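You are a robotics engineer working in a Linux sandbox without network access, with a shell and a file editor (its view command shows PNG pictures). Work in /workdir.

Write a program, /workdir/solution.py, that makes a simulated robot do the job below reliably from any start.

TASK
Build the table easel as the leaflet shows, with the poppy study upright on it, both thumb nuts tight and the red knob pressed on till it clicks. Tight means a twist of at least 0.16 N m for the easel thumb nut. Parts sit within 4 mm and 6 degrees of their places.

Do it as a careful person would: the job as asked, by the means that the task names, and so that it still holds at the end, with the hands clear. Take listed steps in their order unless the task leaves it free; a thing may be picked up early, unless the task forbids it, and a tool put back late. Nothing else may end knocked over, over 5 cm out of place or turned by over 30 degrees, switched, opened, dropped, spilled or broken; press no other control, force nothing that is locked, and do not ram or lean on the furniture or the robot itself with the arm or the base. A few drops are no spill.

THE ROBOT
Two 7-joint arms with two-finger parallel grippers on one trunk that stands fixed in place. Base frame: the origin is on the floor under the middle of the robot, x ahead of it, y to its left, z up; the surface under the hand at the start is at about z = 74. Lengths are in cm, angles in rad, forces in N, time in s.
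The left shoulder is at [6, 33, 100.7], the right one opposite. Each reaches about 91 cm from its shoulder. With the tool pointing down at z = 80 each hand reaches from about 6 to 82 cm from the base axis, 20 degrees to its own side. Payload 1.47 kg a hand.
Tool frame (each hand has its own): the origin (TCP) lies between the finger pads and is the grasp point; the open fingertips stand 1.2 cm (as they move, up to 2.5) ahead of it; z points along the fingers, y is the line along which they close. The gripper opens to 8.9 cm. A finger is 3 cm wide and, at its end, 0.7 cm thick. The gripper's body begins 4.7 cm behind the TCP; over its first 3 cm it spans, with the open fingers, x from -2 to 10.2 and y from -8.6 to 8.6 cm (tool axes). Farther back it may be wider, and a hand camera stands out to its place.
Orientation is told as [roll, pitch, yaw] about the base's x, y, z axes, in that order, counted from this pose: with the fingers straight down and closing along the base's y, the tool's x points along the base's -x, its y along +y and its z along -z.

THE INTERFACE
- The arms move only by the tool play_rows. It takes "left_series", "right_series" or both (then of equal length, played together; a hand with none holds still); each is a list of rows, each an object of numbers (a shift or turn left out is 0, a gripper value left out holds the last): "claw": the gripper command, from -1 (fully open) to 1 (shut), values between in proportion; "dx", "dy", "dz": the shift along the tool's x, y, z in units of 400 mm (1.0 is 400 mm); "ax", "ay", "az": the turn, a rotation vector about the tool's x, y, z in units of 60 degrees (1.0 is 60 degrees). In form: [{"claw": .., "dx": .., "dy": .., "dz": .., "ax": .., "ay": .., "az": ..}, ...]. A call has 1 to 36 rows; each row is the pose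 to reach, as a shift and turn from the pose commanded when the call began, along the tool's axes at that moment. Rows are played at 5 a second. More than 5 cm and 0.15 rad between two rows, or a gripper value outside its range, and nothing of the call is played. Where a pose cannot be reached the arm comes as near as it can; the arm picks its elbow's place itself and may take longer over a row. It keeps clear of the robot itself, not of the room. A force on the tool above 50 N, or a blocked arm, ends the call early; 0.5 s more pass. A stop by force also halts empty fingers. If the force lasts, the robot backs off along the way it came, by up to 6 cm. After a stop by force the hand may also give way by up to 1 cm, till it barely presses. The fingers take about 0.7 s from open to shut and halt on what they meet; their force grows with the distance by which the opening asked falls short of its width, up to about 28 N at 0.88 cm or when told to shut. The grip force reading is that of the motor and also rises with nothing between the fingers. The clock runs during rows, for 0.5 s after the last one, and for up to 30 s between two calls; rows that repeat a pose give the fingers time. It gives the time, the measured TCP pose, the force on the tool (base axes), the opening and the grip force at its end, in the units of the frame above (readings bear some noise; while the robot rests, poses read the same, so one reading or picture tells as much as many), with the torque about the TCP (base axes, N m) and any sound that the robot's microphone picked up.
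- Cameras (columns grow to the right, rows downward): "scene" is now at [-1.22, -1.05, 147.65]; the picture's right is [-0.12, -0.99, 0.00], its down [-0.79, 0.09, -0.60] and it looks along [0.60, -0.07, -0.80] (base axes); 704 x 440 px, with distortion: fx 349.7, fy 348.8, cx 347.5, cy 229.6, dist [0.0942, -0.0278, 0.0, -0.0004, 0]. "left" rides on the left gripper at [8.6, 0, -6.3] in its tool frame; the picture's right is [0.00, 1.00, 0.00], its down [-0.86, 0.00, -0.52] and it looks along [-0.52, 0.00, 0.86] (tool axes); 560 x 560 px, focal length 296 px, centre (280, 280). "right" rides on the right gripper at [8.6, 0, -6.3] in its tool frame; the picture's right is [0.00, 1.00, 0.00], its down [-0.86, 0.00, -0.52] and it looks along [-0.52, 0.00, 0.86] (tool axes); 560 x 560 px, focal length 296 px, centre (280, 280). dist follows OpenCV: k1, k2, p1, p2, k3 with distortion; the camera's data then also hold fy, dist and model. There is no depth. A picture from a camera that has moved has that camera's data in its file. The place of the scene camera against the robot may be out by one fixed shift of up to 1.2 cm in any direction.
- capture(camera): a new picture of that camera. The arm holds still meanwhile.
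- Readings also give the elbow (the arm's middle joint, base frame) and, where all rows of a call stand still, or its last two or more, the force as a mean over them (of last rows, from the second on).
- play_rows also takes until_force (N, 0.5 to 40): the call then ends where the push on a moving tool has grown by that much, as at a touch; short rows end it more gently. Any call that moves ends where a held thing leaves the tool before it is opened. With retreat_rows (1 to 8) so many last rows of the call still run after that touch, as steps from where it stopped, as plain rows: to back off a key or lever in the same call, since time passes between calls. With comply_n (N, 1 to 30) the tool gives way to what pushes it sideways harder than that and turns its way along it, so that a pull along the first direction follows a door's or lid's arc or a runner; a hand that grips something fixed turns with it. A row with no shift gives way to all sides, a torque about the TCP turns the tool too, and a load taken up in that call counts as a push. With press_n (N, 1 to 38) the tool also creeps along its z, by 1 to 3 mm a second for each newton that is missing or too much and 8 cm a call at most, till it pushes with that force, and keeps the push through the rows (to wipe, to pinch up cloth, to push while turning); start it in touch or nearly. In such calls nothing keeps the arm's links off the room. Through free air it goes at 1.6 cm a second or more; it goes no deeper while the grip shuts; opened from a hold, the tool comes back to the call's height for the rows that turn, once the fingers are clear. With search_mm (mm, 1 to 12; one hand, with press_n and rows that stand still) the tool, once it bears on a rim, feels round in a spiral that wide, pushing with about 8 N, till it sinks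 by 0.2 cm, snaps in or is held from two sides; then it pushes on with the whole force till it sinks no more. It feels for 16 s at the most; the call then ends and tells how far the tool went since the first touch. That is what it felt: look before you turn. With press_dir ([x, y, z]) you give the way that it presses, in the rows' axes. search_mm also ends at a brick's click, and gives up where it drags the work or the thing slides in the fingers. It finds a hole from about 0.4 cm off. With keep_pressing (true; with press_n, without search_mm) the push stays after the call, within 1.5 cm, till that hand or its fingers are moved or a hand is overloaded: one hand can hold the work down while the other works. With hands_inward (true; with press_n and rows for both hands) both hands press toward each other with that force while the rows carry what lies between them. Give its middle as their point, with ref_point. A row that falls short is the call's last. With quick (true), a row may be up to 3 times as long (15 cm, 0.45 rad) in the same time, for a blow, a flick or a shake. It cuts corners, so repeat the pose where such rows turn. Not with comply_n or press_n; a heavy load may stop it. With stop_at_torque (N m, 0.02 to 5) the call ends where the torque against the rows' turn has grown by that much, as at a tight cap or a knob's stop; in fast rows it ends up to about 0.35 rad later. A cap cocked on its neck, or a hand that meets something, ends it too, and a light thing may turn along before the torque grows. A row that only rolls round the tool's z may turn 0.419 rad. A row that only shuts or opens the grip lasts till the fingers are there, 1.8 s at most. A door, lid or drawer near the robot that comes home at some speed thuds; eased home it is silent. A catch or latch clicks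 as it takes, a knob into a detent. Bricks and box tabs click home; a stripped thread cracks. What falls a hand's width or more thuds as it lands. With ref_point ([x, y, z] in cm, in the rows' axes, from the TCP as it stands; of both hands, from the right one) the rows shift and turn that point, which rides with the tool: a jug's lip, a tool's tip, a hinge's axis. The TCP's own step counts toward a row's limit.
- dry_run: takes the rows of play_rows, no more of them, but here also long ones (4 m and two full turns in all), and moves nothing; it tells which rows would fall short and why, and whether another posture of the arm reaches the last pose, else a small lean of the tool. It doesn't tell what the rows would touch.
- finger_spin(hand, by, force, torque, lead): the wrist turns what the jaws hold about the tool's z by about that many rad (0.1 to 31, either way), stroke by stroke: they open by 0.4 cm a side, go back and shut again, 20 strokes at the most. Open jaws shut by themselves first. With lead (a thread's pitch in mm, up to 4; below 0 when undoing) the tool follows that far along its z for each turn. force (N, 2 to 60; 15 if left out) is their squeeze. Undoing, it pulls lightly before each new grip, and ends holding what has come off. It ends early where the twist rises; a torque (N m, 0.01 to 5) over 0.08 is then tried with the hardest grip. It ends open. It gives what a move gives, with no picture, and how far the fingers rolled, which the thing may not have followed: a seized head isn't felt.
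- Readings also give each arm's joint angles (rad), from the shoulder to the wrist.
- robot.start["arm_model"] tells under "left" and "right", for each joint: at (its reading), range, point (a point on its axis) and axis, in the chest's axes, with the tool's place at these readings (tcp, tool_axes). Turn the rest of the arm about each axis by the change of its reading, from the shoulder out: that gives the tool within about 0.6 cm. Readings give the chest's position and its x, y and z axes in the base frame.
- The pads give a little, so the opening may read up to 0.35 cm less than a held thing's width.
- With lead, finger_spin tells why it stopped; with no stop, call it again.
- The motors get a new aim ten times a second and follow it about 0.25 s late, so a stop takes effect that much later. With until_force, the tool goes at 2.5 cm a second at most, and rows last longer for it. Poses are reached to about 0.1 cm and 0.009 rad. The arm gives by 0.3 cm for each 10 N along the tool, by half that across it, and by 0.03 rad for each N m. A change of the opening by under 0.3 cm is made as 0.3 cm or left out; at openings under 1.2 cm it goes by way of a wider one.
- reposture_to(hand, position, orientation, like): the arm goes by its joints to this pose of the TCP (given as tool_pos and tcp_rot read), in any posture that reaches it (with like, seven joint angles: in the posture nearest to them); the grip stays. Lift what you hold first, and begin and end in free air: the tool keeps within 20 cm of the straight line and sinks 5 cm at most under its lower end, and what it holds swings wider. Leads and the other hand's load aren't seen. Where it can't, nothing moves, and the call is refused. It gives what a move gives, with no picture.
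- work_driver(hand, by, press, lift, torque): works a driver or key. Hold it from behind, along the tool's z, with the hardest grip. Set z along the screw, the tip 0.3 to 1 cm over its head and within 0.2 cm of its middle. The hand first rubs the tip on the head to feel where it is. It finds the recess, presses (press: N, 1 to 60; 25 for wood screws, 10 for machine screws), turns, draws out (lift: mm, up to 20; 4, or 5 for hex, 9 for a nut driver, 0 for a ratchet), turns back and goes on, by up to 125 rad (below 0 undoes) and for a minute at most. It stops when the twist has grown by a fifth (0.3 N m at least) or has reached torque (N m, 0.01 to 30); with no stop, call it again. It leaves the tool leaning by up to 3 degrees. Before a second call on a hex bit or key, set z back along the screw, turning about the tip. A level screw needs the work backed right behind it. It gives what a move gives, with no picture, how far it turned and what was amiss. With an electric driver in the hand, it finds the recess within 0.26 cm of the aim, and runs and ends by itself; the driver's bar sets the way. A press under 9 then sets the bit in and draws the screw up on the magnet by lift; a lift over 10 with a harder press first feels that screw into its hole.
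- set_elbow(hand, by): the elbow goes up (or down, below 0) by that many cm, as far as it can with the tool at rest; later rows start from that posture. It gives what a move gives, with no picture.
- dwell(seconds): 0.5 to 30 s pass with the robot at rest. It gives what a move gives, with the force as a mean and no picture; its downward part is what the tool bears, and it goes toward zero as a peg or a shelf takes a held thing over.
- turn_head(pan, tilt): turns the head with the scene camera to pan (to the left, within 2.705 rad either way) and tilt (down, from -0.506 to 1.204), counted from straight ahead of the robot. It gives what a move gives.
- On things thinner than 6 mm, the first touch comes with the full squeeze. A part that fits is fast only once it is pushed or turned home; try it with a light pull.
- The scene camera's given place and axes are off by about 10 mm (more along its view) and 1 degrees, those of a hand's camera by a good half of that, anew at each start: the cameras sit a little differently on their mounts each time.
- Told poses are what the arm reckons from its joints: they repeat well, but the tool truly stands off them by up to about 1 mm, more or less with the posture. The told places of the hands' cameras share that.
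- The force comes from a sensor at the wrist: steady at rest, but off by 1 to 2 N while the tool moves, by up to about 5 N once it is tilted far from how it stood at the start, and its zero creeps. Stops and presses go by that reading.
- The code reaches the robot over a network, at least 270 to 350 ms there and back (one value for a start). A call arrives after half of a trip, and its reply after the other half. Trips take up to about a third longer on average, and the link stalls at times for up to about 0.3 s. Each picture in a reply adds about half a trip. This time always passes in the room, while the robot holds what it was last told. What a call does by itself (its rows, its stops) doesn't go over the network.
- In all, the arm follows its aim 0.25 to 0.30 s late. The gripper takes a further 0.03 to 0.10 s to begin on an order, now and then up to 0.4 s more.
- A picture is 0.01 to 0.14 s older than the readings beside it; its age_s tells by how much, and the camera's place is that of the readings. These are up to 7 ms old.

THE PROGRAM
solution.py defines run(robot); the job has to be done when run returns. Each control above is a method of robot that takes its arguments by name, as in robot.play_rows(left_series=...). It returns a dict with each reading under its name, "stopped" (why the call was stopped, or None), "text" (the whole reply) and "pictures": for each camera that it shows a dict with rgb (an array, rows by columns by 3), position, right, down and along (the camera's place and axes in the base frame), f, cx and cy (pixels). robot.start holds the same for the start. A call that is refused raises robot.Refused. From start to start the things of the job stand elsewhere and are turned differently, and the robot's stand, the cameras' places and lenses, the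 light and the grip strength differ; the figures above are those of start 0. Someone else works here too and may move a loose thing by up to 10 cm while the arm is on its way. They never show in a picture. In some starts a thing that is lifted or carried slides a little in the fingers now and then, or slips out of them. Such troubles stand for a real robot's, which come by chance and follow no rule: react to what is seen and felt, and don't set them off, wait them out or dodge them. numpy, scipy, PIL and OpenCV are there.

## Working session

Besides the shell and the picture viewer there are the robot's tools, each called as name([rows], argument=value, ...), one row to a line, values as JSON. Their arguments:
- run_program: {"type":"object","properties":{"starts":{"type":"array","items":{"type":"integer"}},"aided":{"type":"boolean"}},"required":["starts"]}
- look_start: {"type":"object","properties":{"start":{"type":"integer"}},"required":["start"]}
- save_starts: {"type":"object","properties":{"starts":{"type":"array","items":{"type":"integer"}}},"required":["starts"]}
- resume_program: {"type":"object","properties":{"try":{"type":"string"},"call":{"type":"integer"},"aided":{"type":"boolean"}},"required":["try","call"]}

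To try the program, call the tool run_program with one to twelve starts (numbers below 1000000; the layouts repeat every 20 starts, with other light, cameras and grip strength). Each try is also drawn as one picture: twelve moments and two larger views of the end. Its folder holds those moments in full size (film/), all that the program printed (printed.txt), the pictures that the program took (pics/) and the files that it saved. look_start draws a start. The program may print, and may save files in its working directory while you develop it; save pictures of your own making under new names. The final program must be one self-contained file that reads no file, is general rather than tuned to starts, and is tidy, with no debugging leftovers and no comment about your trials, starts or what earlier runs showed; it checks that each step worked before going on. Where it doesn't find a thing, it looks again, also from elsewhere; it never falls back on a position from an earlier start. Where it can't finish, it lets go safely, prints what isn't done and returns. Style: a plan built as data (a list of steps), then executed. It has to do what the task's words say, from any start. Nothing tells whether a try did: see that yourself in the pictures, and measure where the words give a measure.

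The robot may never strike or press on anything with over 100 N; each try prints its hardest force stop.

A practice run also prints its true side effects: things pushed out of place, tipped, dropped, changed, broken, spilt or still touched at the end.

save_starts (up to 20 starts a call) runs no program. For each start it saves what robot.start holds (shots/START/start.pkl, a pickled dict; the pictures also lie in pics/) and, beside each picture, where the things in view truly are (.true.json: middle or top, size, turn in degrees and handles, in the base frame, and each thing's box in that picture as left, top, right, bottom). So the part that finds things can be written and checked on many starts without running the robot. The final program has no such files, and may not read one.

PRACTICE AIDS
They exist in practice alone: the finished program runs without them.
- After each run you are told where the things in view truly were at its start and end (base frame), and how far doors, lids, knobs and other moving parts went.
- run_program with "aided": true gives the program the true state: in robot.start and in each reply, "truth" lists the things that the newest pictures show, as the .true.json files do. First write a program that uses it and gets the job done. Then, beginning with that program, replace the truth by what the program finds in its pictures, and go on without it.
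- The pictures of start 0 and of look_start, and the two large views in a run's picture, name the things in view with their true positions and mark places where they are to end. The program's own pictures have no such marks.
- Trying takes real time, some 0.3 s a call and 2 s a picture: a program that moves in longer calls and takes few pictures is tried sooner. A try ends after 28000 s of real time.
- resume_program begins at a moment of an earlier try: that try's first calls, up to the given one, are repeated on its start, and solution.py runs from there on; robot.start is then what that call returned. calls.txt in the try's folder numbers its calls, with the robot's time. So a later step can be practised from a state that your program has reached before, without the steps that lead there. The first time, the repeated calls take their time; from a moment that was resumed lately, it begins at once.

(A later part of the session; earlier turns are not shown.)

```bash
cd /workdir; cat src/a_math.py src/f_parts.py
```

```text
"""Builds the table easel from its loose parts, in the order of the leaflet.

The hand cameras are calibrated on the easel base. Every part is found by its
colour and outline and then located by fitting its edges. A part is gripped in a way that suits
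both its pick-up and its place, lined up with its place by sight, and pushed home by feel.
Lengths are in cm, angles in rad, poses are 4 x 4 matrices in the robot's base frame.
"""
import collections
import contextlib
import functools
import itertools
from dataclasses import dataclass, field

import cv2
import numpy as np
from scipy import ndimage
from scipy.sparse.csgraph import dijkstra
from scipy.spatial.transform import Rotation

# ---------------------------------------------------------------------------- poses and boxes

X, Y, Z = np.eye(3)
SAME = np.eye(4)
PI = np.pi
TABLE = 74.0


def unit(v):
    v = np.asarray(v, float)
    return v / np.maximum(np.linalg.norm(v, axis=-1, keepdims=True), 1e-12)


def pose(position=(0, 0, 0), axes=None):
    T = np.eye(4)
    T[:3, 3] = position
    if axes is not None:
        T[:3, :3] = axes
    return T


def shift(x=0.0, y=0.0, z=0.0):
    return pose((x, y, z))


def turn(axis, angle):
    return pose(axes=cv2.Rodrigues(np.asarray(axis, float) * angle)[0])


def flat(x, y, yaw):
    """A pose on the table, or an array of them."""
    T = np.tile(SAME, np.shape(x) + (1, 1))
    T[..., :3, :3] = Rotation.from_rotvec(np.multiply.outer(yaw, Z)).as_matrix()
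    T[..., 0, 3], T[..., 1, 3], T[..., 2, 3] = x, y, TABLE
    return T


def inv(T):
    return pose(-T[:3, :3].T @ T[:3, 3], T[:3, :3].T)


def moved(T, points):
    return np.asarray(points, float) @ T[:3, :3].T + T[:3, 3]


def from_twist(v):
    """The pose for a shift (first three numbers) and a rotation vector (last three)."""
    return pose(v[:3], cv2.Rodrigues(np.array(v[3:], float))[0])


def to_twist(T):
    return np.r_[T[:3, 3], Rotation.from_matrix(T[:3, :3]).as_rotvec()]


def gap(A, B):
    """Distance and angle between two poses."""
    v = to_twist(inv(A) @ B)
    return np.linalg.norm(v[:3]), np.linalg.norm(v[3:])


def between(A, B, shares):
    v = to_twist(inv(A) @ B)
    return [A @ from_twist(v * s) for s in shares]


def yaw_of(T):
    return np.arctan2(T[1, 0], T[0, 0])


def along(T, way, shares):
    """The pose, or each of the poses, shifted by each share of a vector."""
    poses = np.repeat(np.asarray(T)[..., None, :, :], len(shares), -3)
    poses[..., :3, 3] += np.outer(shares, way)
    return poses


def aligned(T, other, axis):
    """The axes of T, turned just enough to share one of their own directions with the other pose."""
    a, b = T[:3, :3] @ axis, other[:3, :3] @ axis
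    return turn(unit(np.cross(a, b)), np.arccos(np.clip(a @ b, -1, 1)))[:3, :3] @ T[:3, :3]


def wrapped(angle):
    return (angle + PI) % (2 * PI) - PI


class Boxes:
    """A set of oriented boxes: middles, axes (as columns) and half sizes."""

    def __init__(self, middle=(), axes=(), half=()):
        self.middle = np.reshape(np.asarray(middle, float), (-1, 3))
        self.axes = np.reshape(np.asarray(axes, float), (-1, 3, 3))
        self.half = np.reshape(np.asarray(half, float), (-1, 3))

    @staticmethod
    def of(*corner_pairs):
        lo, hi = np.array(corner_pairs, float).transpose(1, 0, 2)
        return Boxes((lo + hi) / 2, [np.eye(3)] * len(lo), abs(hi - lo) / 2)

    @staticmethod
    def join(sets):
        sets = [Boxes()] + list(sets)
        return Boxes(*(np.concatenate([getattr(s, k) for s in sets])
                       for k in ("middle", "axes", "half")))

    def __len__(self):
        return len(self.middle)

    def __add__(self, other):
        return Boxes.join([self, other])

    def __getitem__(self, index):
        return Boxes(self.middle[index], self.axes[index], self.half[index])

    def at(self, T):
        """The boxes carried to one pose, or to each of several poses in turn."""
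        T = np.reshape(T, (-1, 1, 4, 4))
        middle = (T[..., :3, :3] @ self.middle[..., None])[..., 0] + T[..., :3, 3]
        return Boxes(middle, T[..., :3, :3] @ self.axes, np.tile(self.half, (len(T), 1)))

    def grown(self, by):
        return Boxes(self.middle, self.axes, np.maximum(self.half + by, 0.01))

    def extent(self):
        return (abs(self.axes) @ self.half[..., None])[..., 0]

    def corners(self):
        signs = np.array(list(itertools.product((-1, 1), repeat=3)))
        return self.middle[:, None] + (self.half[:, None] * signs) @ self.axes.transpose(0, 2, 1)

    def hide(self, points, eye):
        """Which of the points have a box between them and the eye."""
        if not len(self) or not len(points):
            return np.zeros(len(points), bool)
        start = ((eye - self.middle)[:, None] @ self.axes)
        way = (points - eye) @ self.axes
        way = np.where(abs(way) < 1e-9, 1e-9, way)
        a, b = (-self.half[:, None] - start) / way, (self.half[:, None] - start) / way
        enter, leave = np.minimum(a, b).max(2), np.maximum(a, b).min(2)
        return ((enter < leave) & (enter < 1) & (leave > 0)).any(0)

    def touch(self, others, within=0.0):
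        return bool((self.clearance(others, within + 0.1) < within).any())

    def gaps(self, poses, others, enough=3.0):
        """The least gap to the others, with the boxes carried to each of the poses."""
        return self.at(poses).clearance(others, enough).reshape(-1, len(self)).min(1)

    def clearance(self, others, enough=3.0):
        """For each box its gap to the nearest of the others, by separating axes."""
        result = np.full(len(self), float(enough))
        if not len(self) or not len(others):
            return result
        near = np.ones((len(self), len(others)), bool)
        mine, theirs = self.extent() + enough, others.extent()
        for k in range(3):
            near &= (abs(self.middle[:, k, None] - others.middle[:, k])
                     < mine[:, k, None] + theirs[:, k])
        i, j = np.nonzero(near)
        C = self.axes[i].transpose(0, 2, 1) @ others.axes[j]
        t = ((others.middle[j] - self.middle[i])[:, None] @ self.axes[i])[:, 0]
        a, b, A = self.half[i], others.half[j], abs(C)
        best = np.maximum((abs(t) - a - (A @ b[..., None])[..., 0]).max(1),
                          (abs(t[:, None] @ C)[:, 0] - b - (a[:, None] @ A)[:, 0]).max(1))
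        for m, n in itertools.product(range(3), repeat=2):
            m1, m2, n1, n2 = (m + 1) % 3, (m + 2) % 3, (n + 1) % 3, (n + 2) % 3
            apart = (abs(t[:, m2] * C[:, m1, n] - t[:, m1] * C[:, m2, n])
                     - a[:, m1] * A[:, m2, n] - a[:, m2] * A[:, m1, n]
                     - b[:, n1] * A[:, m, n2] - b[:, n2] * A[:, m, n1])
            length = np.sqrt(np.maximum(1 - C[:, m, n] ** 2, 0))
            best = np.maximum(best, np.where(length > 0.05, apart / (length + 1e-9), -np.inf))
        np.minimum.at(result, i, best)
        return result


# ---------------------------------------------------------------------------- the parts

def base_shape():
    arc = [(11.5, 7.55), (11.37, 7.87), (11.05, 8.0)]
    half = arc + [(-x, y) for x, y in arc[::-1]]
    shape = Shape().prism(half + [(-x, -y) for x, y in half], "z", 0, 2.8, ends=(False, True))
    for x in (-7.5, 7.5):
        shape.window(x, 2, 2.8, 0.84, 0.84).window(x, 5.05, 2.8, 0.54, 1.84)
    shape.ring((-7, -5, 2.8), Z, 2.27, hole=True).ring((7, -5, 2.8), Z, 1.87, hole=True)
    return shape.window(0, 2, 2.8, 1.04, 0.54).solid((-11.5, -8, 0), (11.5, 8, 2.8))


def upright_shape():
    shape = Shape().block((-0.8, -0.8, 0), (0.8, 0.8, 17.3)).rod(0.27, 17.3, 19.7, ends=(False, True))
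    for side in (-Y, Y):
        shape.ring(0.8 * side + 5.6 * Z, side, 0.44, hole=True)
    for side in (-X, X, -Y, Y):
        shape.mark("hole" if side[1] else "no hole", side,
                   *(0.8 * side + z * Z for z in (5.6, 4.4, 6.8)))
    return shape


def mast_shape():
    shape = Shape().block((-1, -0.5, 0), (1, 0.5, 23.6)).rod(0.3, 23.6, 24.4, ends=(False, True))
    for side in (-Y, Y):
        shape.mark("beech", side, 0.2 * side + 24.05 * Z)
    return shape


def study_shape():
    shape = Shape().block((-6.2, -0.25, 0), (6.2, 0.25, 13.8))
    petals = np.array([(-2, -0.25, 10), (-1, -0.25, 9), (2.5, -0.25, 7)])
    return shape.mark("poppy", -Y, *petals).mark("no poppy", Y, *petals * (-1, -1, 1))


def brace_shape():
    outline = [(-1.55, 0), (2, 0), (2, 2.4), (-1, 4.8), (-2, 4.8), (-2, 2.05), (-1.55, 2.05)]
    shape = Shape().prism(outline, "x", -0.5, 0.5)
    shape.solid((-0.5, -1.55, 0), (0.5, 2, 2.4)).solid((-0.5, -2, 2.05), (0.5, -1, 4.8))
    slope = Boxes.of(((-0.5, 0, -1.8), (0.5, 3.84, 0))).at(shift(0, -1, 4.8) @ turn(X, -0.6747))
    shape.hull += slope
    shape.core += slope.grown(-0.04)
    return shape


def ledge_shape():
    outline = [(-2.55, 0), (2.55, 0), (2.55, 1.4), (-0.75, 1.4), (-0.75, 2.2), (-1.25, 2.2),
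               (-1.25, 1.4), (-2.05, 1.4), (-2.05, 2.2), (-2.55, 2.2)]
    shape = Shape().prism(outline, "x", -10, 10)
    shape.slab((-10, -2.55, 0), (10, 2.55, 1.4),
               (-7.5, 0.95, 0.88, 0.88), (0, 0.95, 1.09, 0.59), (7.5, 0.95, 0.88, 0.88))
    return shape.solid((-10, -2.55, 1.3), (10, -2.05, 2.2)).solid((-10, -1.25, 1.3), (10, -0.75, 2.2))


def rail_shape():
    shape = Shape().prism([(-1.2, 0), (1.2, 0), (1.2, 1.2), (-1.2, 1.2)], "x", -9.2, 9.2)
    for x, (z, face) in itertools.product((-7.5, 7.5), ((0, -Z), (1.2, Z))):
        shape.ring((x, 0, z), face, 0.38, hole=True)
    return shape.slab((-9.2, -1.2, 0), (9.2, 1.2, 1.2), (0, 0, 1.09, 0.59))


def clamp_shape():
    outline = [(-1.85, 0), (-1.3, 0), (-1.3, 0.6), (1.15, 0.6), (1.15, 0), (1.85, 0), (1.85, 1.8),
               (-1.85, 1.8)]
    shape = Shape().prism(outline, "x", -2.6, 2.6)
    shape.slab((-2.6, -1.85, 0.6), (2.6, 1.85, 1.8), (0, 0.5, 1.06, 0.56))
    shape.solid((-2.6, -1.85, 0), (2.6, -1.3, 0.7)).solid((-2.6, 1.15, 0), (2.6, 1.85, 0.7))
    return shape.mark("dark", Z, (0, 0.6, 1.8)).mark("beech", Z, (0, -0.6, 1.8))


def washer_shape():
    return Shape().rod(1.0, 0, 0.3).ring(0 * Z, -Z, 0.34, hole=True).ring(0.3 * Z, Z, 0.34, hole=True)


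def nut_shape():
    shape = Shape().rod(1.17, 0.42, 1.3).rod(0.7, 0, 0.42, ends=(True, False))
    return shape.ring(0 * Z, -Z, 0.3, hole=True).ring(1.3 * Z, Z, 0.3, hole=True)


def cup_shape(radius, height, inner):
    return Shape().rod(radius, 0, height).ring((0, 0, height), Z, inner, hole=True)


def knob_shape():
    profile = (0.89, 0), (0.89, 0.96), (1.03, 1.35), (1.09, 1.77), (0.49, 2.29)
    shape = Shape().ring(0 * Z, -Z, 0.89).ring(0 * Z, -Z, 0.32, hole=True)
    shape.ring(1.77 * Z, Z, 1.09, faces=((0.75, 0.66), (-0.14, 1)))
    shape.ring(2.29 * Z, Z, 0.49, faces=((1, 0), (0.75, 0.66)))
    for bottom, top in zip(profile, profile[1:]):
        shape.cone(bottom, top)
    return shape


def pin_shape():
    shape = Shape().rod(0.4, -2.52, 2.52, axis=Y)
    for side in (-X, X, -Z, Z):
        shape.mark("brass", side, -1.5 * Y, 0 * Y, 1.5 * Y)
    return shape.ring(2.6 * Y, Y, 0.32, hole=True).ring(-2.6 * Y, -Y, 0.32, hole=True)


def tray_shape():
    shape = Shape().block((-7.4, -3, 0), (7.4, 3, 0.6))
    for x in (-5.7, -1.9):
        shape.solid((x - 0.7, -0.55, 0.6), (x + 0.7, 2.3, 1.6))
    for x in (1.9, 5.7):
        shape.block((x - 0.5, -2, 0.6), (x + 0.5, 2, 1.5))
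    return shape


def leaflet_shape():
    slope = shift(0, 0, 0.5) @ turn(X, -0.495)
    shape = Shape().line((-21, 0, 0.5), (21, 0, 0.5), -Y, -Y)
    for x in (-21, 21):
        shape.line((x, 0, 0.5), moved(slope, (x, 0, 20)), Z - Y, Z - Y)
    shape.hull = Boxes.of(((-21.2, 0, 0), (21.2, 2, 31))).at(slope) + Boxes.of(((-21.2, 0, 0), (21.2, 15, 1)))
    shape.core = shape.hull.grown(-0.4)
    return shape


SPARE = 6    # grips that cost this much serve only to carry a part, not to build it in


@dataclass(eq=False)
class Grip:
    """The tool's pose in a part's frame, the part's width there, how unwelcome the grip is, how
    far each finger opens, and how much farther the fingertips feel for what the part lies on."""
    T: np.ndarray
    width: float
    cost: float
    play: float = 0.7
    dip: float = 0.0


def grips(points, pointing, cameras, width, leans, cost=0.0, play=0.7, dip=0.0, corner=False):
    """Grips whose fingertips reach as deep as a point, with the camera on one of the given sides.

    leans maps each lean about the line of closing to its cost; below 0 the hand leans toward the
    camera. With corner, a leaning fingertip has its leading corner near the point.
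    """
    found = []
    for point, camera, (lean, extra) in itertools.product(points, cameras, leans.items()):
        square = pose(point, np.column_stack([camera, np.cross(pointing, camera), pointing]))
        tip = shift(corner * 0.7 * np.sign(lean), 0, -TIP_CORNER * abs(np.sin(lean)))
        T = square @ tip @ turn(Y, lean) @ shift(0, 0, -finger_reach(width))
        found.append(Grip(T, width, cost + extra, play, dip))
    return found


def slanted(point, side, width, top=Z):
    """Grips from between a side and the top, to turn a part that lies with one of them up so that
    the other is."""
    return (grips([point], -side, (top,), width, {-0.6: SPARE + 2.5})
            + grips([point], -side, (-top,), width, {0.98: SPARE + 2.5}))


@dataclass(eq=False)
class Kind:
    """A sort of thing: its look, its grips, the ways in which it can lie (the usual one first),
    and either the turns that change nothing about it or the axis about which it is round."""
    name: str
    shape: Shape
    colour: str
    grips: list = ()
    lies: tuple = (SAME,)
    turns: tuple = (SAME,)
    axis: np.ndarray = None

    def __post_init__(self):
        self.rests = []
        for T in self.lies:
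            corners = self.shape.body.at(T).corners().reshape(-1, 3)
            middle = (corners.min(0) + corners.max(0)) / 2
            self.rests.append(shift(-middle[0], -middle[1], -corners[:, 2].min()) @ T)
        corners = self.shape.body.corners().reshape(-1, 3)
        self.middle, self.half = (corners.min(0) + corners.max(0)) / 2, np.ptp(corners, axis=0) / 2
        self.swing = np.minimum(0.5 / np.sqrt((self.half ** 2).sum() - self.half ** 2), 0.25)
        if self.axis is not None:
            self.turns = [T @ turn(self.axis, k * PI / 8) for T in self.turns for k in range(16)]

    def makeshifts(self, T):
        """Grips from above on the thing in any pose, to take it out of a tight place. They close
        along its axes; those of a round thing are spun till the first lies level."""
        up, spin, found = T[2, :3], SAME, []
        if self.axis is not None:
            level = np.cross(self.axis, up)
            spin = turn(self.axis, np.arctan2(np.cross(X, level) @ self.axis, X @ level))
        axes, floor = spin[:3, :3].T, self.shape.body.at(T @ spin).corners()[..., 2].min()
        for closing, half in zip(axes, self.half):
            if half > 3.5 or abs(closing @ up) > 0.72:
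                continue
            down = unit(closing * (closing @ up) - up)
            side = np.cross(closing, down)
            k = (abs(axes @ side) * self.half).argmax()
            curved = self.axis is not None and abs((closing + axes[k]) @ self.axis) < 0.5
            span = 0.8 if curved else min(self.half[k] + 0.4, 5.5)
            for share in np.linspace(-1, 1, 5 if span > 2 else 3):
                point = self.middle + share * span * axes[k]
                height = moved(T, point)[2] - max(floor, TABLE)
                for short, dip in ((0, 0.2), (max(0.6 * height, 0.3), 0.5)):
                    found += grips([point + (min(height - 0.15, 1.2) - short) * down], down,
                                   (side, -side), 2 * half, {0: 0, 0.45: 1, -0.45: 1, 0.8: 2, -0.8: 2},
                                   SPARE + 2.2 + abs(share) + dip, 0.35 + 0.15 * (self.half.max() > 3),
                                   dip * (height < 0.5), corner=True)
        return found

    def like(self, A, B, cm, rad):
        """Whether two poses of this kind of thing are much the same."""
        agreement = np.einsum("ij,kij->k", A[:3, :3], B[:3, :3] @ np.array(self.turns)[:, :3, :3])
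        return (np.linalg.norm(moved(A, self.middle) - moved(B, self.middle)) < cm
                and agreement.max() > 1 + 2 * np.cos(rad))

    def suited(self, wishes, rest):
        """Those of the wishes (arm, grip) that come from above when it lies in that way."""
        return {(arm, grip): cost for (arm, grip), cost in wishes.items()
                if (rest @ np.array(self.turns) @ grip.T)[:, 2, 2].min() < -0.4}

    def stands_round(self, T):
        """Whether it is round about the vertical in a pose."""
        return self.axis is not None and abs(T[2, :3] @ self.axis) > 0.9

    def lies_as_usual(self, T):
        return max(T[2, :3] @ spin[:3, :3] @ self.rests[0][2, :3] for spin in self.turns) > 0.9

    def settled(self, T):
        """The place on the table and the way of lying that it would tip into, and by what angle."""
        axes = np.array([(T @ spin @ inv(rest))[:3, :3]
                         for rest in self.rests for spin in self.turns])
        k = axes[:, 2, 2].argmax()
        yaw = np.arctan2(axes[k, 1, 0] - axes[k, 0, 1], axes[k, 0, 0] + axes[k, 1, 1])
        return (flat(*moved(T, self.middle)[:2], yaw), self.rests[k // len(self.turns)],
                np.arccos(min(axes[k, 2, 2], 1)))


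HALF_TURN = (SAME, turn(Z, PI))
ON_BACK, ON_SIDE, OVER = turn(X, -PI / 2), turn(Y, PI / 2), turn(Y, PI)
FAR = {0.55: SPARE, 0.8: SPARE + 0.5, 1.0: SPARE + 1}    # leans that fetch a thing from far off
LEANS = {0: 0, 0.3: 0.5, -0.3: 0.5}
CUPS = {0.35: 0, 0.6: 0.3, -0.35: 0.5, 0: 0.5, -0.6: 0.8, 0.85: 0.8, -0.85: 1.2}
POSTS = {-0.26: 0, -0.1: 0.6, -0.45: 1.0}

KINDS = {kind.name: kind for kind in (
    Kind("base", base_shape(), "beech", (
        grips([(-7, -7.3, 1.5)], -Z, (X, -X), 1.4, {0: 0, 0.25: 1}, play=1.1)
        + grips([(-10.05, -5, 1.5)], -Z, (Y, -Y), 2.9, {0: 0, 0.25: 1}, play=1.1)
        + grips([(7, -7.06, 1.5)], -Z, (X, -X), 1.88, {0: 0.7, 0.25: 1.7}, play=0.75)
        + grips([(9.81, -5, 1.5)], -Z, (Y, -Y), 3.38, {0: 0.7, 0.25: 1.7}, play=0.75))),
    Kind("leaflet", leaflet_shape(), "white"),
    Kind("tray", tray_shape(), "walnut"),
    Kind("stand", Shape().block((-6.9, -3, 0), (6.9, 3, 3.3)), "walnut"),
    Kind("study", study_shape(), "white",
         grips([(-3.5, 0, 12.1), (3.5, 0, 12.1)], -Z, (X, -X), 0.5, LEANS), (ON_BACK,)),
    Kind("ledge", ledge_shape(), "beech", (
        grips([(4.25, 0, 0.15)], -Z, (X,), 5.1, {0.2: 0})
        + grips([(-4.25, 0, 0.15)], -Z, (-X,), 5.1, {0.2: 0})
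        + grips([(x, 0, 0.2) for x in (-4, 0, 4)], -Z, (X, -X), 5.1, LEANS, SPARE)
        + grips([(x, -1.65, 1.52) for x in (-4, 0, 4)], -Z, (X, -X), 1.8, {0: 3}, SPARE, 0.45)
        + grips([(x, 0, 0.9) for x in (-5, -2, 2, 5)], Z, (X, -X), 5.1, {0: 0}, SPARE)
        + grips([(x, 0.4, 0.7) for x in (-4, 4)], -Y, (X, -X), 1.4, {0: 0}, SPARE)
        + grips([(x, -0.4, 1.1) for x in (-4, 4)], Y, (X, -X), 2.2, {0: 0}, SPARE)),
        (SAME, OVER @ turn(X, 0.238), ON_BACK, inv(ON_BACK))),
    Kind("rail", rail_shape(), "beech", (
        grips([(-3.75, 0, 0.2), (3.75, 0, 0.2)], -Z, (X,), 2.4, {0: 0, 0.25: 0.5, -0.25: 0.7})
        + grips([(-3.75, 0.8, 0.6), (3.75, 0.8, 0.6)], Y, (X,), 1.2, LEANS, SPARE)),
        (SAME, ON_BACK), HALF_TURN + tuple(shift(0, 0, 1.2) @ OVER @ T for T in HALF_TURN)),
    Kind("upright", upright_shape(), "beech", (
        grips([(0, 0.6, 9), (0, 0.6, 11)], Y, (Z,), 1.6, POSTS)
        + grips([(0.6, 0, 9)], X, (Z,), 1.6, POSTS, 1)
        + grips([(0, 0.6, z) for z in (4, 9, 14)], Y, (Z, -Z), 1.6, {0: 0, 0.5: 0.5}, SPARE)
        + grips([(0.6, 0, z) for z in (4, 9, 14)], X, (Z, -Z), 1.6, {0: 0, 0.5: 0.5}, SPARE)),
        (ON_BACK, ON_SIDE @ ON_BACK), HALF_TURN),
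    Kind("mast", mast_shape(), "walnut", (
        grips([(0, 0.35, 11.5), (0, 0.35, 13.5)], Y, (Z,), 2.0, POSTS)
        + grips([(0, 0.35, z) for z in (7, 12, 17)], Y, (Z, -Z), 2.0, {0: 0, 0.4: 0.5}, SPARE)
        + grips([(0.7, 0, z) for z in (7, 17)], X, (Z, -Z), 1.0, {0: 0}, SPARE)),
        (ON_BACK, ON_SIDE @ ON_BACK), HALF_TURN),
    Kind("clamp", clamp_shape(), "beech", (
        grips([(0, 0, 0.75)], -Z, (Y, -Y), 5.2, LEANS, 0.3)
        + grips([(0, 0, 0.2)], -Z, (X, -X), 3.7, {**LEANS, **FAR})
        + grips([(0, 0, 0.2)], -Z, (Y, -Y), 5.2, FAR)
        + grips([(0, 0, 1.55)], Z, (X, -X), 3.7, LEANS, SPARE)
        + grips([(0, 0, 1.55)], Z, (Y, -Y), 5.2, LEANS, SPARE)),
        (SAME, OVER, ON_BACK, inv(ON_BACK), ON_SIDE, inv(ON_SIDE))),
    Kind("brace", brace_shape(), "walnut", (
        grips([(0, -0.1, 2.3)], -Z, (Y,), 1.0, {-0.46: 0, -0.62: 0.4})
        + grips([(0, -0.1, 2.3)], -Z, (-Y,), 1.0, {0.46: 1.5, 0.7: 0.8})
        + grips([(0, 0, 1.5)], -Z, (Y, -Y), 1.0, {0: SPARE, **FAR})
        + slanted((-0.35, 0, 1.45), X, 4.0) + slanted((0.35, 0, 1.45), -X, 4.0)),
        (SAME, ON_SIDE, inv(ON_SIDE), ON_BACK)),
    Kind("pot", cup_shape(2.18, 5.0, 1.94), "clay", (
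        grips([(0, 0, 2.3)], -Z, (X,), 4.4, CUPS) + grips([(0, 0, 2.0)], Z, (X,), 4.4, LEANS, SPARE)),
        (SAME, ON_BACK, OVER), axis=Z),
    Kind("beaker", cup_shape(1.77, 6.2, 1.53), "green", (
        grips([(0, 0, 2.6)], -Z, (X,), 3.6, CUPS) + grips([(0, 0, 2.2)], Z, (X,), 3.6, LEANS, SPARE)),
        (SAME, ON_BACK, OVER), axis=Z),
    Kind("knob", knob_shape(), "red", (
        grips([(0, 0, 0.7)], -Z, (X,), 2.2, {0: 0}, corner=True)
        + grips([(0, 0, 0.3)], -Z, (X,), 2.2, FAR, corner=True) + slanted((-0.75, 0, 1.3), X, 2.2)),
        (SAME, turn(X, 0.11) @ ON_BACK), axis=Z),
    Kind("nut", nut_shape(), "brass", (
        grips([(0, 0, 0.25)], -Z, (X,), 2.35, {0: 0, **FAR}, corner=True)
        + slanted((-1.0, 0, 1.2), X, 2.35) + slanted((-1.0, 0, 0.25), X, 2.35, -Z)),
        (SAME, ON_BACK, OVER), axis=Z),
    Kind("washer", washer_shape(), "white", (
        grips([(0, 0, -0.2)], -Z, (X,), 2.0, {0: 0}, play=0.4)
        + grips([(0, 0, 0.15)], -Z, (X,), 2.0, {0: 3}, play=0.4, dip=0.35)),
        turns=(SAME, shift(0, 0, 0.3) @ OVER), axis=Z),
    Kind("pin", pin_shape(), "brass", (
        grips([(0, -2.35, -1.25)], -Z, (-Y,), 0.8, {-0.44: 0}, play=0.5)
        + grips([(0, -2.6, -1.1)], -Z, (-Y,), 0.8, {-0.2: 0.6, 0: 1.2}, play=0.5)
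        + grips([(0, y, -0.2) for y in (-3.1, -2.5, 0)], -Z, (Y, -Y), 0.8, {0: SPARE}, play=0.4,
                dip=0.3)),
        turns=HALF_TURN, axis=Y))}
HOLDERS = dict(stand=[("study", shift(0, 0, 0.6))],
               tray=[("pin", shift(-5.7, 0, 2)), ("pin", shift(-1.9, 0, 2)),
                     ("washer", shift(1.9, 0, 1.5)), ("washer", shift(5.7, 0, 1.5))])
```

```bash
cd /workdir; cat src/i_handle.py
```

```text
# ---------------------------------------------------------------------------- handling parts

class Handler(Mover):
    """Finds loose parts, takes them up and sets them down."""
    ABOVE = pose(0.35 * Z)    # a part is planned to be set down so much higher than it will be
    work_room = Boxes()       # where parts are better not set down

    def look(self, *arms):
        return [arm.capture(self.other(arm)) for arm in arms]

    def overview(self, arm, spots):
        """Pictures from above; each spot is the camera's position and the hand's yaw and lean."""
        views = []
        for position, yaw, lean in spots:
            T = pose(axes=DOWN) @ turn(Z, yaw) @ turn(Y, lean)
            tools = np.array([shift(*(position - (T @ CAMERA)[:3, 3]))
                              @ T @ turn(Z, slack) for slack in (0, 0.4, -0.4)])
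            q, costs = self.postures(arm, tools, self.obstacles(arm))
            costs[arm.hand(WIDE_OPEN).gaps(tools, self.obstacles(arm)) < 2] = np.inf
            best = np.argmin(costs + (0, 1, 1))
            if costs[best] < np.inf and self.attempt_travel(arm, tools[best], q[best]):
                views += self.look(arm)
        return views

    def survey(self, aside=0.0):
        """Pictures of the whole table from both hands."""
        views = []
        for arm, y, side in zip(self.arms, (14, -30), (1, -1)):
            views += self.overview(arm, [((31, y + aside, 116), 0, 0.25),
                                         ((44, y - aside, 116), side * PI / 2, 0.25),
                                         ((60, y + aside, 116), PI, 0.54)])
        return views

    def views_round(self, point):
        """Pictures of a place on the table from three sides, by an empty hand."""
        arm = min(self.arms, key=lambda arm: 100 * bool(arm.load)
                  + np.linalg.norm(point + 4 * Y - arm.linkage.shoulder))
        tall = any(np.linalg.norm((t.T[:3, 3] - point)[:2]) < 25 for t in self.scene.riders())
        height, out = 41 if tall else 32, (point - arm.linkage.shoulder) * (1, 1, 0)
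        middle = arm.linkage.shoulder * (1, 1, 0) + unit(out) * np.clip(np.linalg.norm(out), 32, 58)
        bearing, spots = -np.arctan2(out[1], out[0]), []
        for swing, lean in ((PI, 0.54), (PI / 2, 0.3), (-PI / 2, 0.3)):
            side = (pose(axes=DOWN) @ turn(Z, bearing + swing))[:3, 0]
            spots.append((middle + (TABLE + height) * Z + side * (0.54 - lean) * height,
                          bearing + swing, lean))
        return self.overview(arm, spots)

    def take_stock(self):
        """Calibrates the cameras and finds everything, looking again for what is missing."""
        scene, views = self.scene, []
        for aside in (0, 9, -9):
            views += self.survey(aside)
            if not scene.base.guess and scene.calibrate(views):
                for arm in self.arms[::-1]:
                    x, y = scene.base.T[:2, 3]
                    views += self.overview(arm, [((min(x - 3, 62), y, 106), PI, 0.54)])
                scene.calibrate(views)
            if scene.base.guess:
                scene.chart_table(views)
                scene.take_stock(views, anyhow=aside < 0)
                scene.refine(views)
                scene.chart_table(views)
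            LOG("missing", [t.kind.name for t in scene.things if not t.guess])
            if len(scene.known()) == len(scene.things):
                return
        raise Trouble("not found: " + ", ".join(t.kind.name for t in scene.things if not t.guess))

    def relocate(self, thing, near):
        """Looks for a thing that is not where it was thought to be, and checks the others too."""
        scene, views = self.scene, self.look(*self.arms)
        for more, least in ((lambda: self.views_round(near), 0.67), (self.survey, 0.6),
                            (lambda: self.survey(9), 0.5)):
            views += more()
            if scene.find(thing, views, True, least):
                LOG("found again:", thing.kind.name, thing.T[:3, 3], thing.T[2, :3], thing.level)
                return scene.review(views, [thing])
        raise Trouble(f"the {thing.kind.name} cannot be found")

    # ---- taking up

    def wishes(self, kind, below=np.inf):
        """The pairs of arm and grip for a kind of part, with their costs, up to some cost."""
        return {(arm, grip): grip.cost
                for arm in self.arms for grip in kind.grips if grip.cost < below}

    def picks(self, thing, wishes, gone=()):
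        """Stances for taking a thing where it is, if some others were gone. A grip that has
        failed on it costs more."""
        parts = [thing.T @ T for T in thing.kind.turns]
        found = self.stances(wishes, parts, thing.exit, self.scene.boxes([thing, *gone]))
        for stance in found:
            stance.cost += thing.misses[stance.arm, stance.grip]
        return sorted(found, key=lambda stance: stance.cost)

    def grasp(self, thing, stance):
        """Closes the hand on a thing. If a look shows it elsewhere, it is only found again."""
        arm, grip = stance.arm, stance.grip
        opening = grip.width + 2 * grip.play
        LOG("grasp", thing.kind.name, arm.side, (list(thing.kind.grips) + thing.makeshifts + [grip]).index(grip), round(stance.cost, 2), stance.T[:3, 3])
        self.travel(arm, stance.hover, stance.q, stance.sweep(), opening)
        least = 0.55 if thing.carrier else max(0.78 - 0.17 * thing.misses["unclear"], 0.44)
        if not self.scene.confirms(self.look(arm), thing, least) and not thing.carrier:
            before = thing.T
            self.relocate(thing, before[:3, 3])
            thing.misses["unclear"] += 1 if thing.kind.like(before, thing.T, 1, 0.3) else 0.35
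            return False
        part = thing.T @ thing.kind.turns[stance.tag]
        if thing.kind.axis is not None:
            part = pose(part[:3, 3], aligned(stance.T @ inv(grip.T), part, thing.kind.axis))
        goal = part @ grip.T
        LOG("off by", gap(goal, stance.T))
        if (gap(goal, stance.T) > np.array([1.0, 0.2])).any():
            return False
        way = stance.hover[:3, 3] - stance.T[:3, 3]
        sides = hand_boxes(opening + 2).at(along(goal, way, [0.35, 0.6]))
        near = 1 if sides.touch(self.scene.boxes([thing]), 0.5) or not thing.level else 0.6
        arm.move(pose(near * way) @ goal, opening=opening)
        arm.move(goal, step=0.5, until_force=5)
        if gap(goal, arm.tool)[0] < 0.3 and self.still_there(arm, thing):
            if grip.dip:
                arm.move(goal @ shift(0, 0, grip.dip), step=0.07, until_force=2)
            arm.set_fingers(0)
            if -0.5 < arm.opening - grip.width < 0.3:
                thing.set(inv(arm.tool) @ part, arm, shift(0, 0, finger_reach(grip.width) - 0.7))
                arm.load, arm.grip, arm.clicked = thing, grip, False
                return True
            arm.set_fingers(opening)
        LOG("missed")
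        thing.misses[arm, grip] += 1
        arm.move(pose(way) @ goal)
        if not thing.carrier:
            self.scene.find(thing, self.views_round(thing.T[:3, 3]), True, 0.6)
        return False

    def still_there(self, arm, thing):
        """Whether a last look from between the open fingers leaves no doubt about the thing."""
        seen, nudge = self.scene.sightings(thing, self.look(arm)), Guess(cm=0.1, rad=0.01)
        seen[0].chain = seen[0].chain + [nudge]
        fit(seen, [nudge])
        LOG("still there", len(seen[0]), support(seen), SHOW([seen[0].view], seen))
        return len(seen[0]) < 40 or support(seen) > 0.45

    def take(self, thing, stance):
        """Grasps and lifts a thing, and sees how it sits in the fingers."""
        arm, way = stance.arm, thing.exit
        if not self.grasp(thing, stance):
            return False
        arm.move(pose(unit(way)) @ arm.aim, pose(way) @ arm.aim)
        self.check_load(arm)
        return True

    def check_load(self, arm, *others, earlier=()):
        """Measures the held thing anew, with any things that it is to meet; gives the sightings
        of those."""
        if not arm.holds():
            raise Trouble(f"the {arm.load.kind.name} is no longer in the fingers")
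        views = self.look(arm, self.other(arm)) if others else self.look(arm)
        places = [thing.T for thing in others]
        _, *seen = self.scene.measure(views, [arm.load, *others], earlier)
        guess = arm.load.guess
        LOG("in hand", to_twist(inv(guess.nominal) @ guess.T))
        if (gap(guess.nominal, guess.T) > np.array([0.25, 0.04])).any():
            guess.settle((1, 0, 1, 0, 1, 0))
        for thing, sightings, T in zip(others, seen, places):
            if gap(T, thing.T)[0] > 1.5 or in_view(sightings) and support(sightings) < 0.45:
                raise Trouble(f"the {thing.kind.name} is not where it was")
        return sum(seen, [])

    # ---- setting down

    def held(self, arm):
        """The grip that the hand has on its load, as last seen."""
        return Grip(inv(arm.load.local), arm.grip.width, 0, arm.grip.play)

    def let_go(self, arm):
        arm.load, arm.engaged = None, False
        arm.set_fingers(min(arm.grip.width + 2 * arm.grip.play, WIDE_OPEN))
        self.withdraw(arm, 1.5)

    def set_down(self, arm, stance):
        """Carries the load to a stance over the table and leaves it there."""
        thing = arm.load
        self.travel(arm, stance.hover, stance.q, stance.sweep())
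        part = inv(self.ABOVE) @ stance.T @ inv(stance.grip.T)
        self.check_load(arm)
        goal = part @ inv(thing.local)
        arm.move(pose(0.7 * thing.LIFT) @ goal)
        if not arm.move(pose(0.8 * Z) @ goal, step=0.5, until_force=5):
            raise Trouble(f"something is in the way of the {thing.kind.name}")
        arm.move(pose(-0.3 * Z) @ goal, step=0.12, until_force=2.5)
        thing.set(part)
        thing.misses.clear()
        self.let_go(arm)

    def spots(self, thing, keep_out, rest):
        """Free places for a thing in holders and on the table, the likeliest to serve first."""
        scene, kind = self.scene, thing.kind
        x, y = np.mgrid[scene.near_edge + 3:78:3, -51:40:3].reshape(2, -1)
        points = np.column_stack([x, y, np.full(len(x), TABLE)])
        reach = np.min([np.linalg.norm((points - arm.linkage.shoulder)[:, :2], axis=1)
                        for arm in self.arms], 0)
        cost = (0.03 * np.linalg.norm(points - thing.T[:3, 3], axis=1) + ((reach - 46) / 14) ** 2
                + 2 * np.exp((scene.near_edge - x) / 7))
        yaws = [0] if kind.stands_round(rest) else np.arange(12) * PI / 6
        places = np.array([pose(p) @ turn(Z, yaw) for p in points for yaw in yaws])
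        poses, body = places @ rest, kind.shape.body
        gaps = np.minimum(body.gaps(poses, scene.boxes([thing])), body.gaps(poses, keep_out) + 1.0)
        a, b, _ = abs(body.at(rest).corners()).max((0, 1)) + 2
        floor = np.mgrid[-a:a:int(2 * a) * 1j, -b:b:int(2 * b) * 1j, 0:1].reshape(3, -1)
        cells = Chart.cells((places[:, :3, :3] @ floor + places[:, :3, 3:]).transpose(0, 2, 1))
        cells = np.clip(cells, 0, np.array(Chart.SIZE) - 1)
        free = scene.bare[cells[..., 0], cells[..., 1]].all(1) & (gaps > 1.3)
        cost = np.repeat(cost, len(yaws)) + 0.5 * (3 - gaps) + self.random.uniform(0, 0.6, len(poses))
        order = np.argsort(cost + 3 * (body.gaps(poses, self.work_room) < 0))
        return scene.free_slots(thing) + list(poses[order[free[order]]])

    def putting(self, thing, nows, laters, keep_out):
        """A stance, if there is one, for setting a thing down with one of the wishes in nows, such
        that one of those in laters can take it up again. If none of nows can set it down the
        usual way up, it is laid on a side from which another grip can."""
        kind, turns, things = thing.kind, thing.kind.turns, self.scene.boxes([thing])
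        size, rests = 24 if len(turns) < 8 else 4, kind.rests[:1]
        if not kind.suited(nows, rests[0]):
            laters = kind.suited(self.wishes(kind), rests[0])
            rests = [rest for rest in kind.rests if kind.suited(nows, rest) and kind.suited(laters, rest)]
        for rest in rests:
            spots = self.spots(thing, keep_out, rest)
            for first in range(0, min(len(spots), 16 * size), size):
                parts = np.array([T @ spin for T in spots[first:first + size] for spin in turns])
                puts, again = self.stances(nows, self.ABOVE @ parts, thing.LIFT, things), {}
                for s in self.stances(laters, parts, thing.LIFT, things)[::-1] if puts else []:
                    again[s.tag // len(turns)] = s.cost + laters[s.arm, s.grip]
                options = [(s.cost + nows[s.arm, s.grip] + again[s.tag // len(turns)], s)
                           for s in puts if s.tag // len(turns) in again]
                if options:
                    return min(options, key=lambda option: option[0])[1]
        return None

    def hand_over(self, arm, wanted):
        """Passes the load to the other hand, in the air and in one of the wanted grips; tells
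        whether there was a way to."""
        thing, taker, obstacles = arm.load, self.other(arm), self.obstacles(arm)
        holder = hand_boxes(arm.opening + 2 * arm.grip.play).at(along(SAME, -Z, (0, 3)))
        parts = [pose((40, 0, 116), R) @ pose(-thing.kind.middle)
                 for R in Rotation.from_quat(self.random.normal(size=(80, 4))).as_matrix()]
        tools, options = parts @ inv(thing.local), []
        q, costs = self.postures(arm, tools, obstacles)
        costs[arm.hand().gaps(tools, obstacles + self.trunk) < 3] = np.inf
        wanted = [grip for who, grip in wanted if who is taker and not taker.load]
        for grip, (tag, spin) in itertools.product(wanted, enumerate(thing.kind.turns)):
            sweep = hand_boxes(grip.width + 2 * grip.play).at(spin @ along(grip.T, -grip.T[:3, 2], (0, 3, 7)))
            if len(options) < 300 and not sweep.at(thing.local).touch(holder, 0.3):
                goals = parts @ spin @ grip.T
                hovers = goals @ shift(0, 0, -7)
                postures, total = self.postures(taker, hovers, obstacles)
                total += costs + grip.cost
                total[sweep.gaps(parts, obstacles + self.trunk) < 2] = np.inf
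                options += [(k, Stance(taker, grip, goals[k], hovers[k], postures[k], total[k], tag))
                            for k in np.flatnonzero(total < np.inf)]
        for k, stance in sorted(options, key=lambda option: option[1].cost)[:60]:
            links = arm.linkage.links(q[k][None]), taker.linkage.links(stance.q[None])
            if stance.sweep().touch(links[0], 2.5) or links[1].touch(holder.at(tools[k]), 2.5):
                continue
            LOG("hand over", thing.kind.name)
            with contextlib.suppress(NoWay):
                arm.engaged = False
                self.travel(arm, tools[k], q[k])
                arm.engaged = True
                if not self.grasp(thing, stance):
                    break
                self.let_go(arm)
                return True
        arm.engaged = False
        return False

    def set_aside(self, arm, laters, keep_out=Boxes()):
        """Sets the load down where one of the wishes in laters, or else any, can take it again.
        If this hand cannot, the other one does."""
        thing = arm.load
        for holder in (arm, self.other(arm)):
            if holder is arm or self.hand_over(arm, self.wishes(thing.kind, SPARE)):
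                for wishes in (laters, self.wishes(thing.kind)):
                    stance = self.putting(thing, {(holder, self.held(holder)): 0}, wishes, keep_out)
                    if stance:
                        return self.set_down(holder, stance)
        raise Trouble(f"the {thing.kind.name} can be neither set down nor handed over")

    def regrip(self, arm, wanted):
        """Brings the load nearer to being held in one of the wanted ways."""
        kind = arm.load.kind
        stance = self.putting(arm.load, {(arm, self.held(arm)): 0}, wanted, Boxes())
        if stance:
            self.set_down(arm, stance)
        elif not (self.hand_over(arm, wanted) or self.hand_over(arm, self.wishes(kind, SPARE))):
            self.set_aside(arm, wanted)

    def take_up(self, thing, laters, keep_out=Boxes(), waiting=()):
        """Takes up a loose thing, best in a grip that can set it down for one of the wishes in
        laters, and gives the arm. Loose parts that hem it in go first, but not those that are
        themselves waiting for it."""
        waiting = [thing, *waiting]
        for _ in range(5):
            usual = [grip for grip in thing.kind.grips if thing.level or not grip.dip]
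            wishes = list(itertools.product(self.arms, usual + thing.makeshifts))
            picks = {(s.arm, s.grip): s for s in self.picks(thing, wishes)[::-1]}
            if not picks:
                hemmed = self.picks(thing, wishes, set(self.scene.movable()) - set(waiting))
                if not hemmed:
                    thing.misses["hemmed in"] += 1
                    raise Trouble(f"no hand can get at the {thing.kind.name}")
                self.clear(hemmed[0].sweep().grown(1.2), waiting)
                continue
            nows = {wish: s.cost for wish, s in sorted(picks.items(), key=lambda p: p[1].cost)[:8]}
            put = self.putting(thing, nows, laters, keep_out)
            pick = picks[(put.arm, put.grip) if put else next(iter(nows))]
            if self.take(thing, pick):
                return pick.arm
        raise Trouble(f"the {thing.kind.name} could not be taken up")

    def shift_thing(self, thing, keep_out, waiting=()):
        """Moves a loose part out of some room, to where it is easy to take up again."""
        laters = self.wishes(thing.kind, 0.5)
        self.set_aside(self.take_up(thing, laters, keep_out, waiting), laters, keep_out)

    def empty_hand(self, arm):
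        if arm.load:
            self.set_aside(arm, self.wishes(arm.load.kind, 0.5))

    def clear(self, boxes, waiting=()):
        """Moves the loose parts that lie within the boxes to places outside them."""
        for thing in self.scene.movable():
            if thing not in waiting and thing.shape.hull.at(thing.T).touch(boxes):
                LOG("clearing", thing.kind.name)
                self.shift_thing(thing, boxes.grown(0.5), waiting)
```

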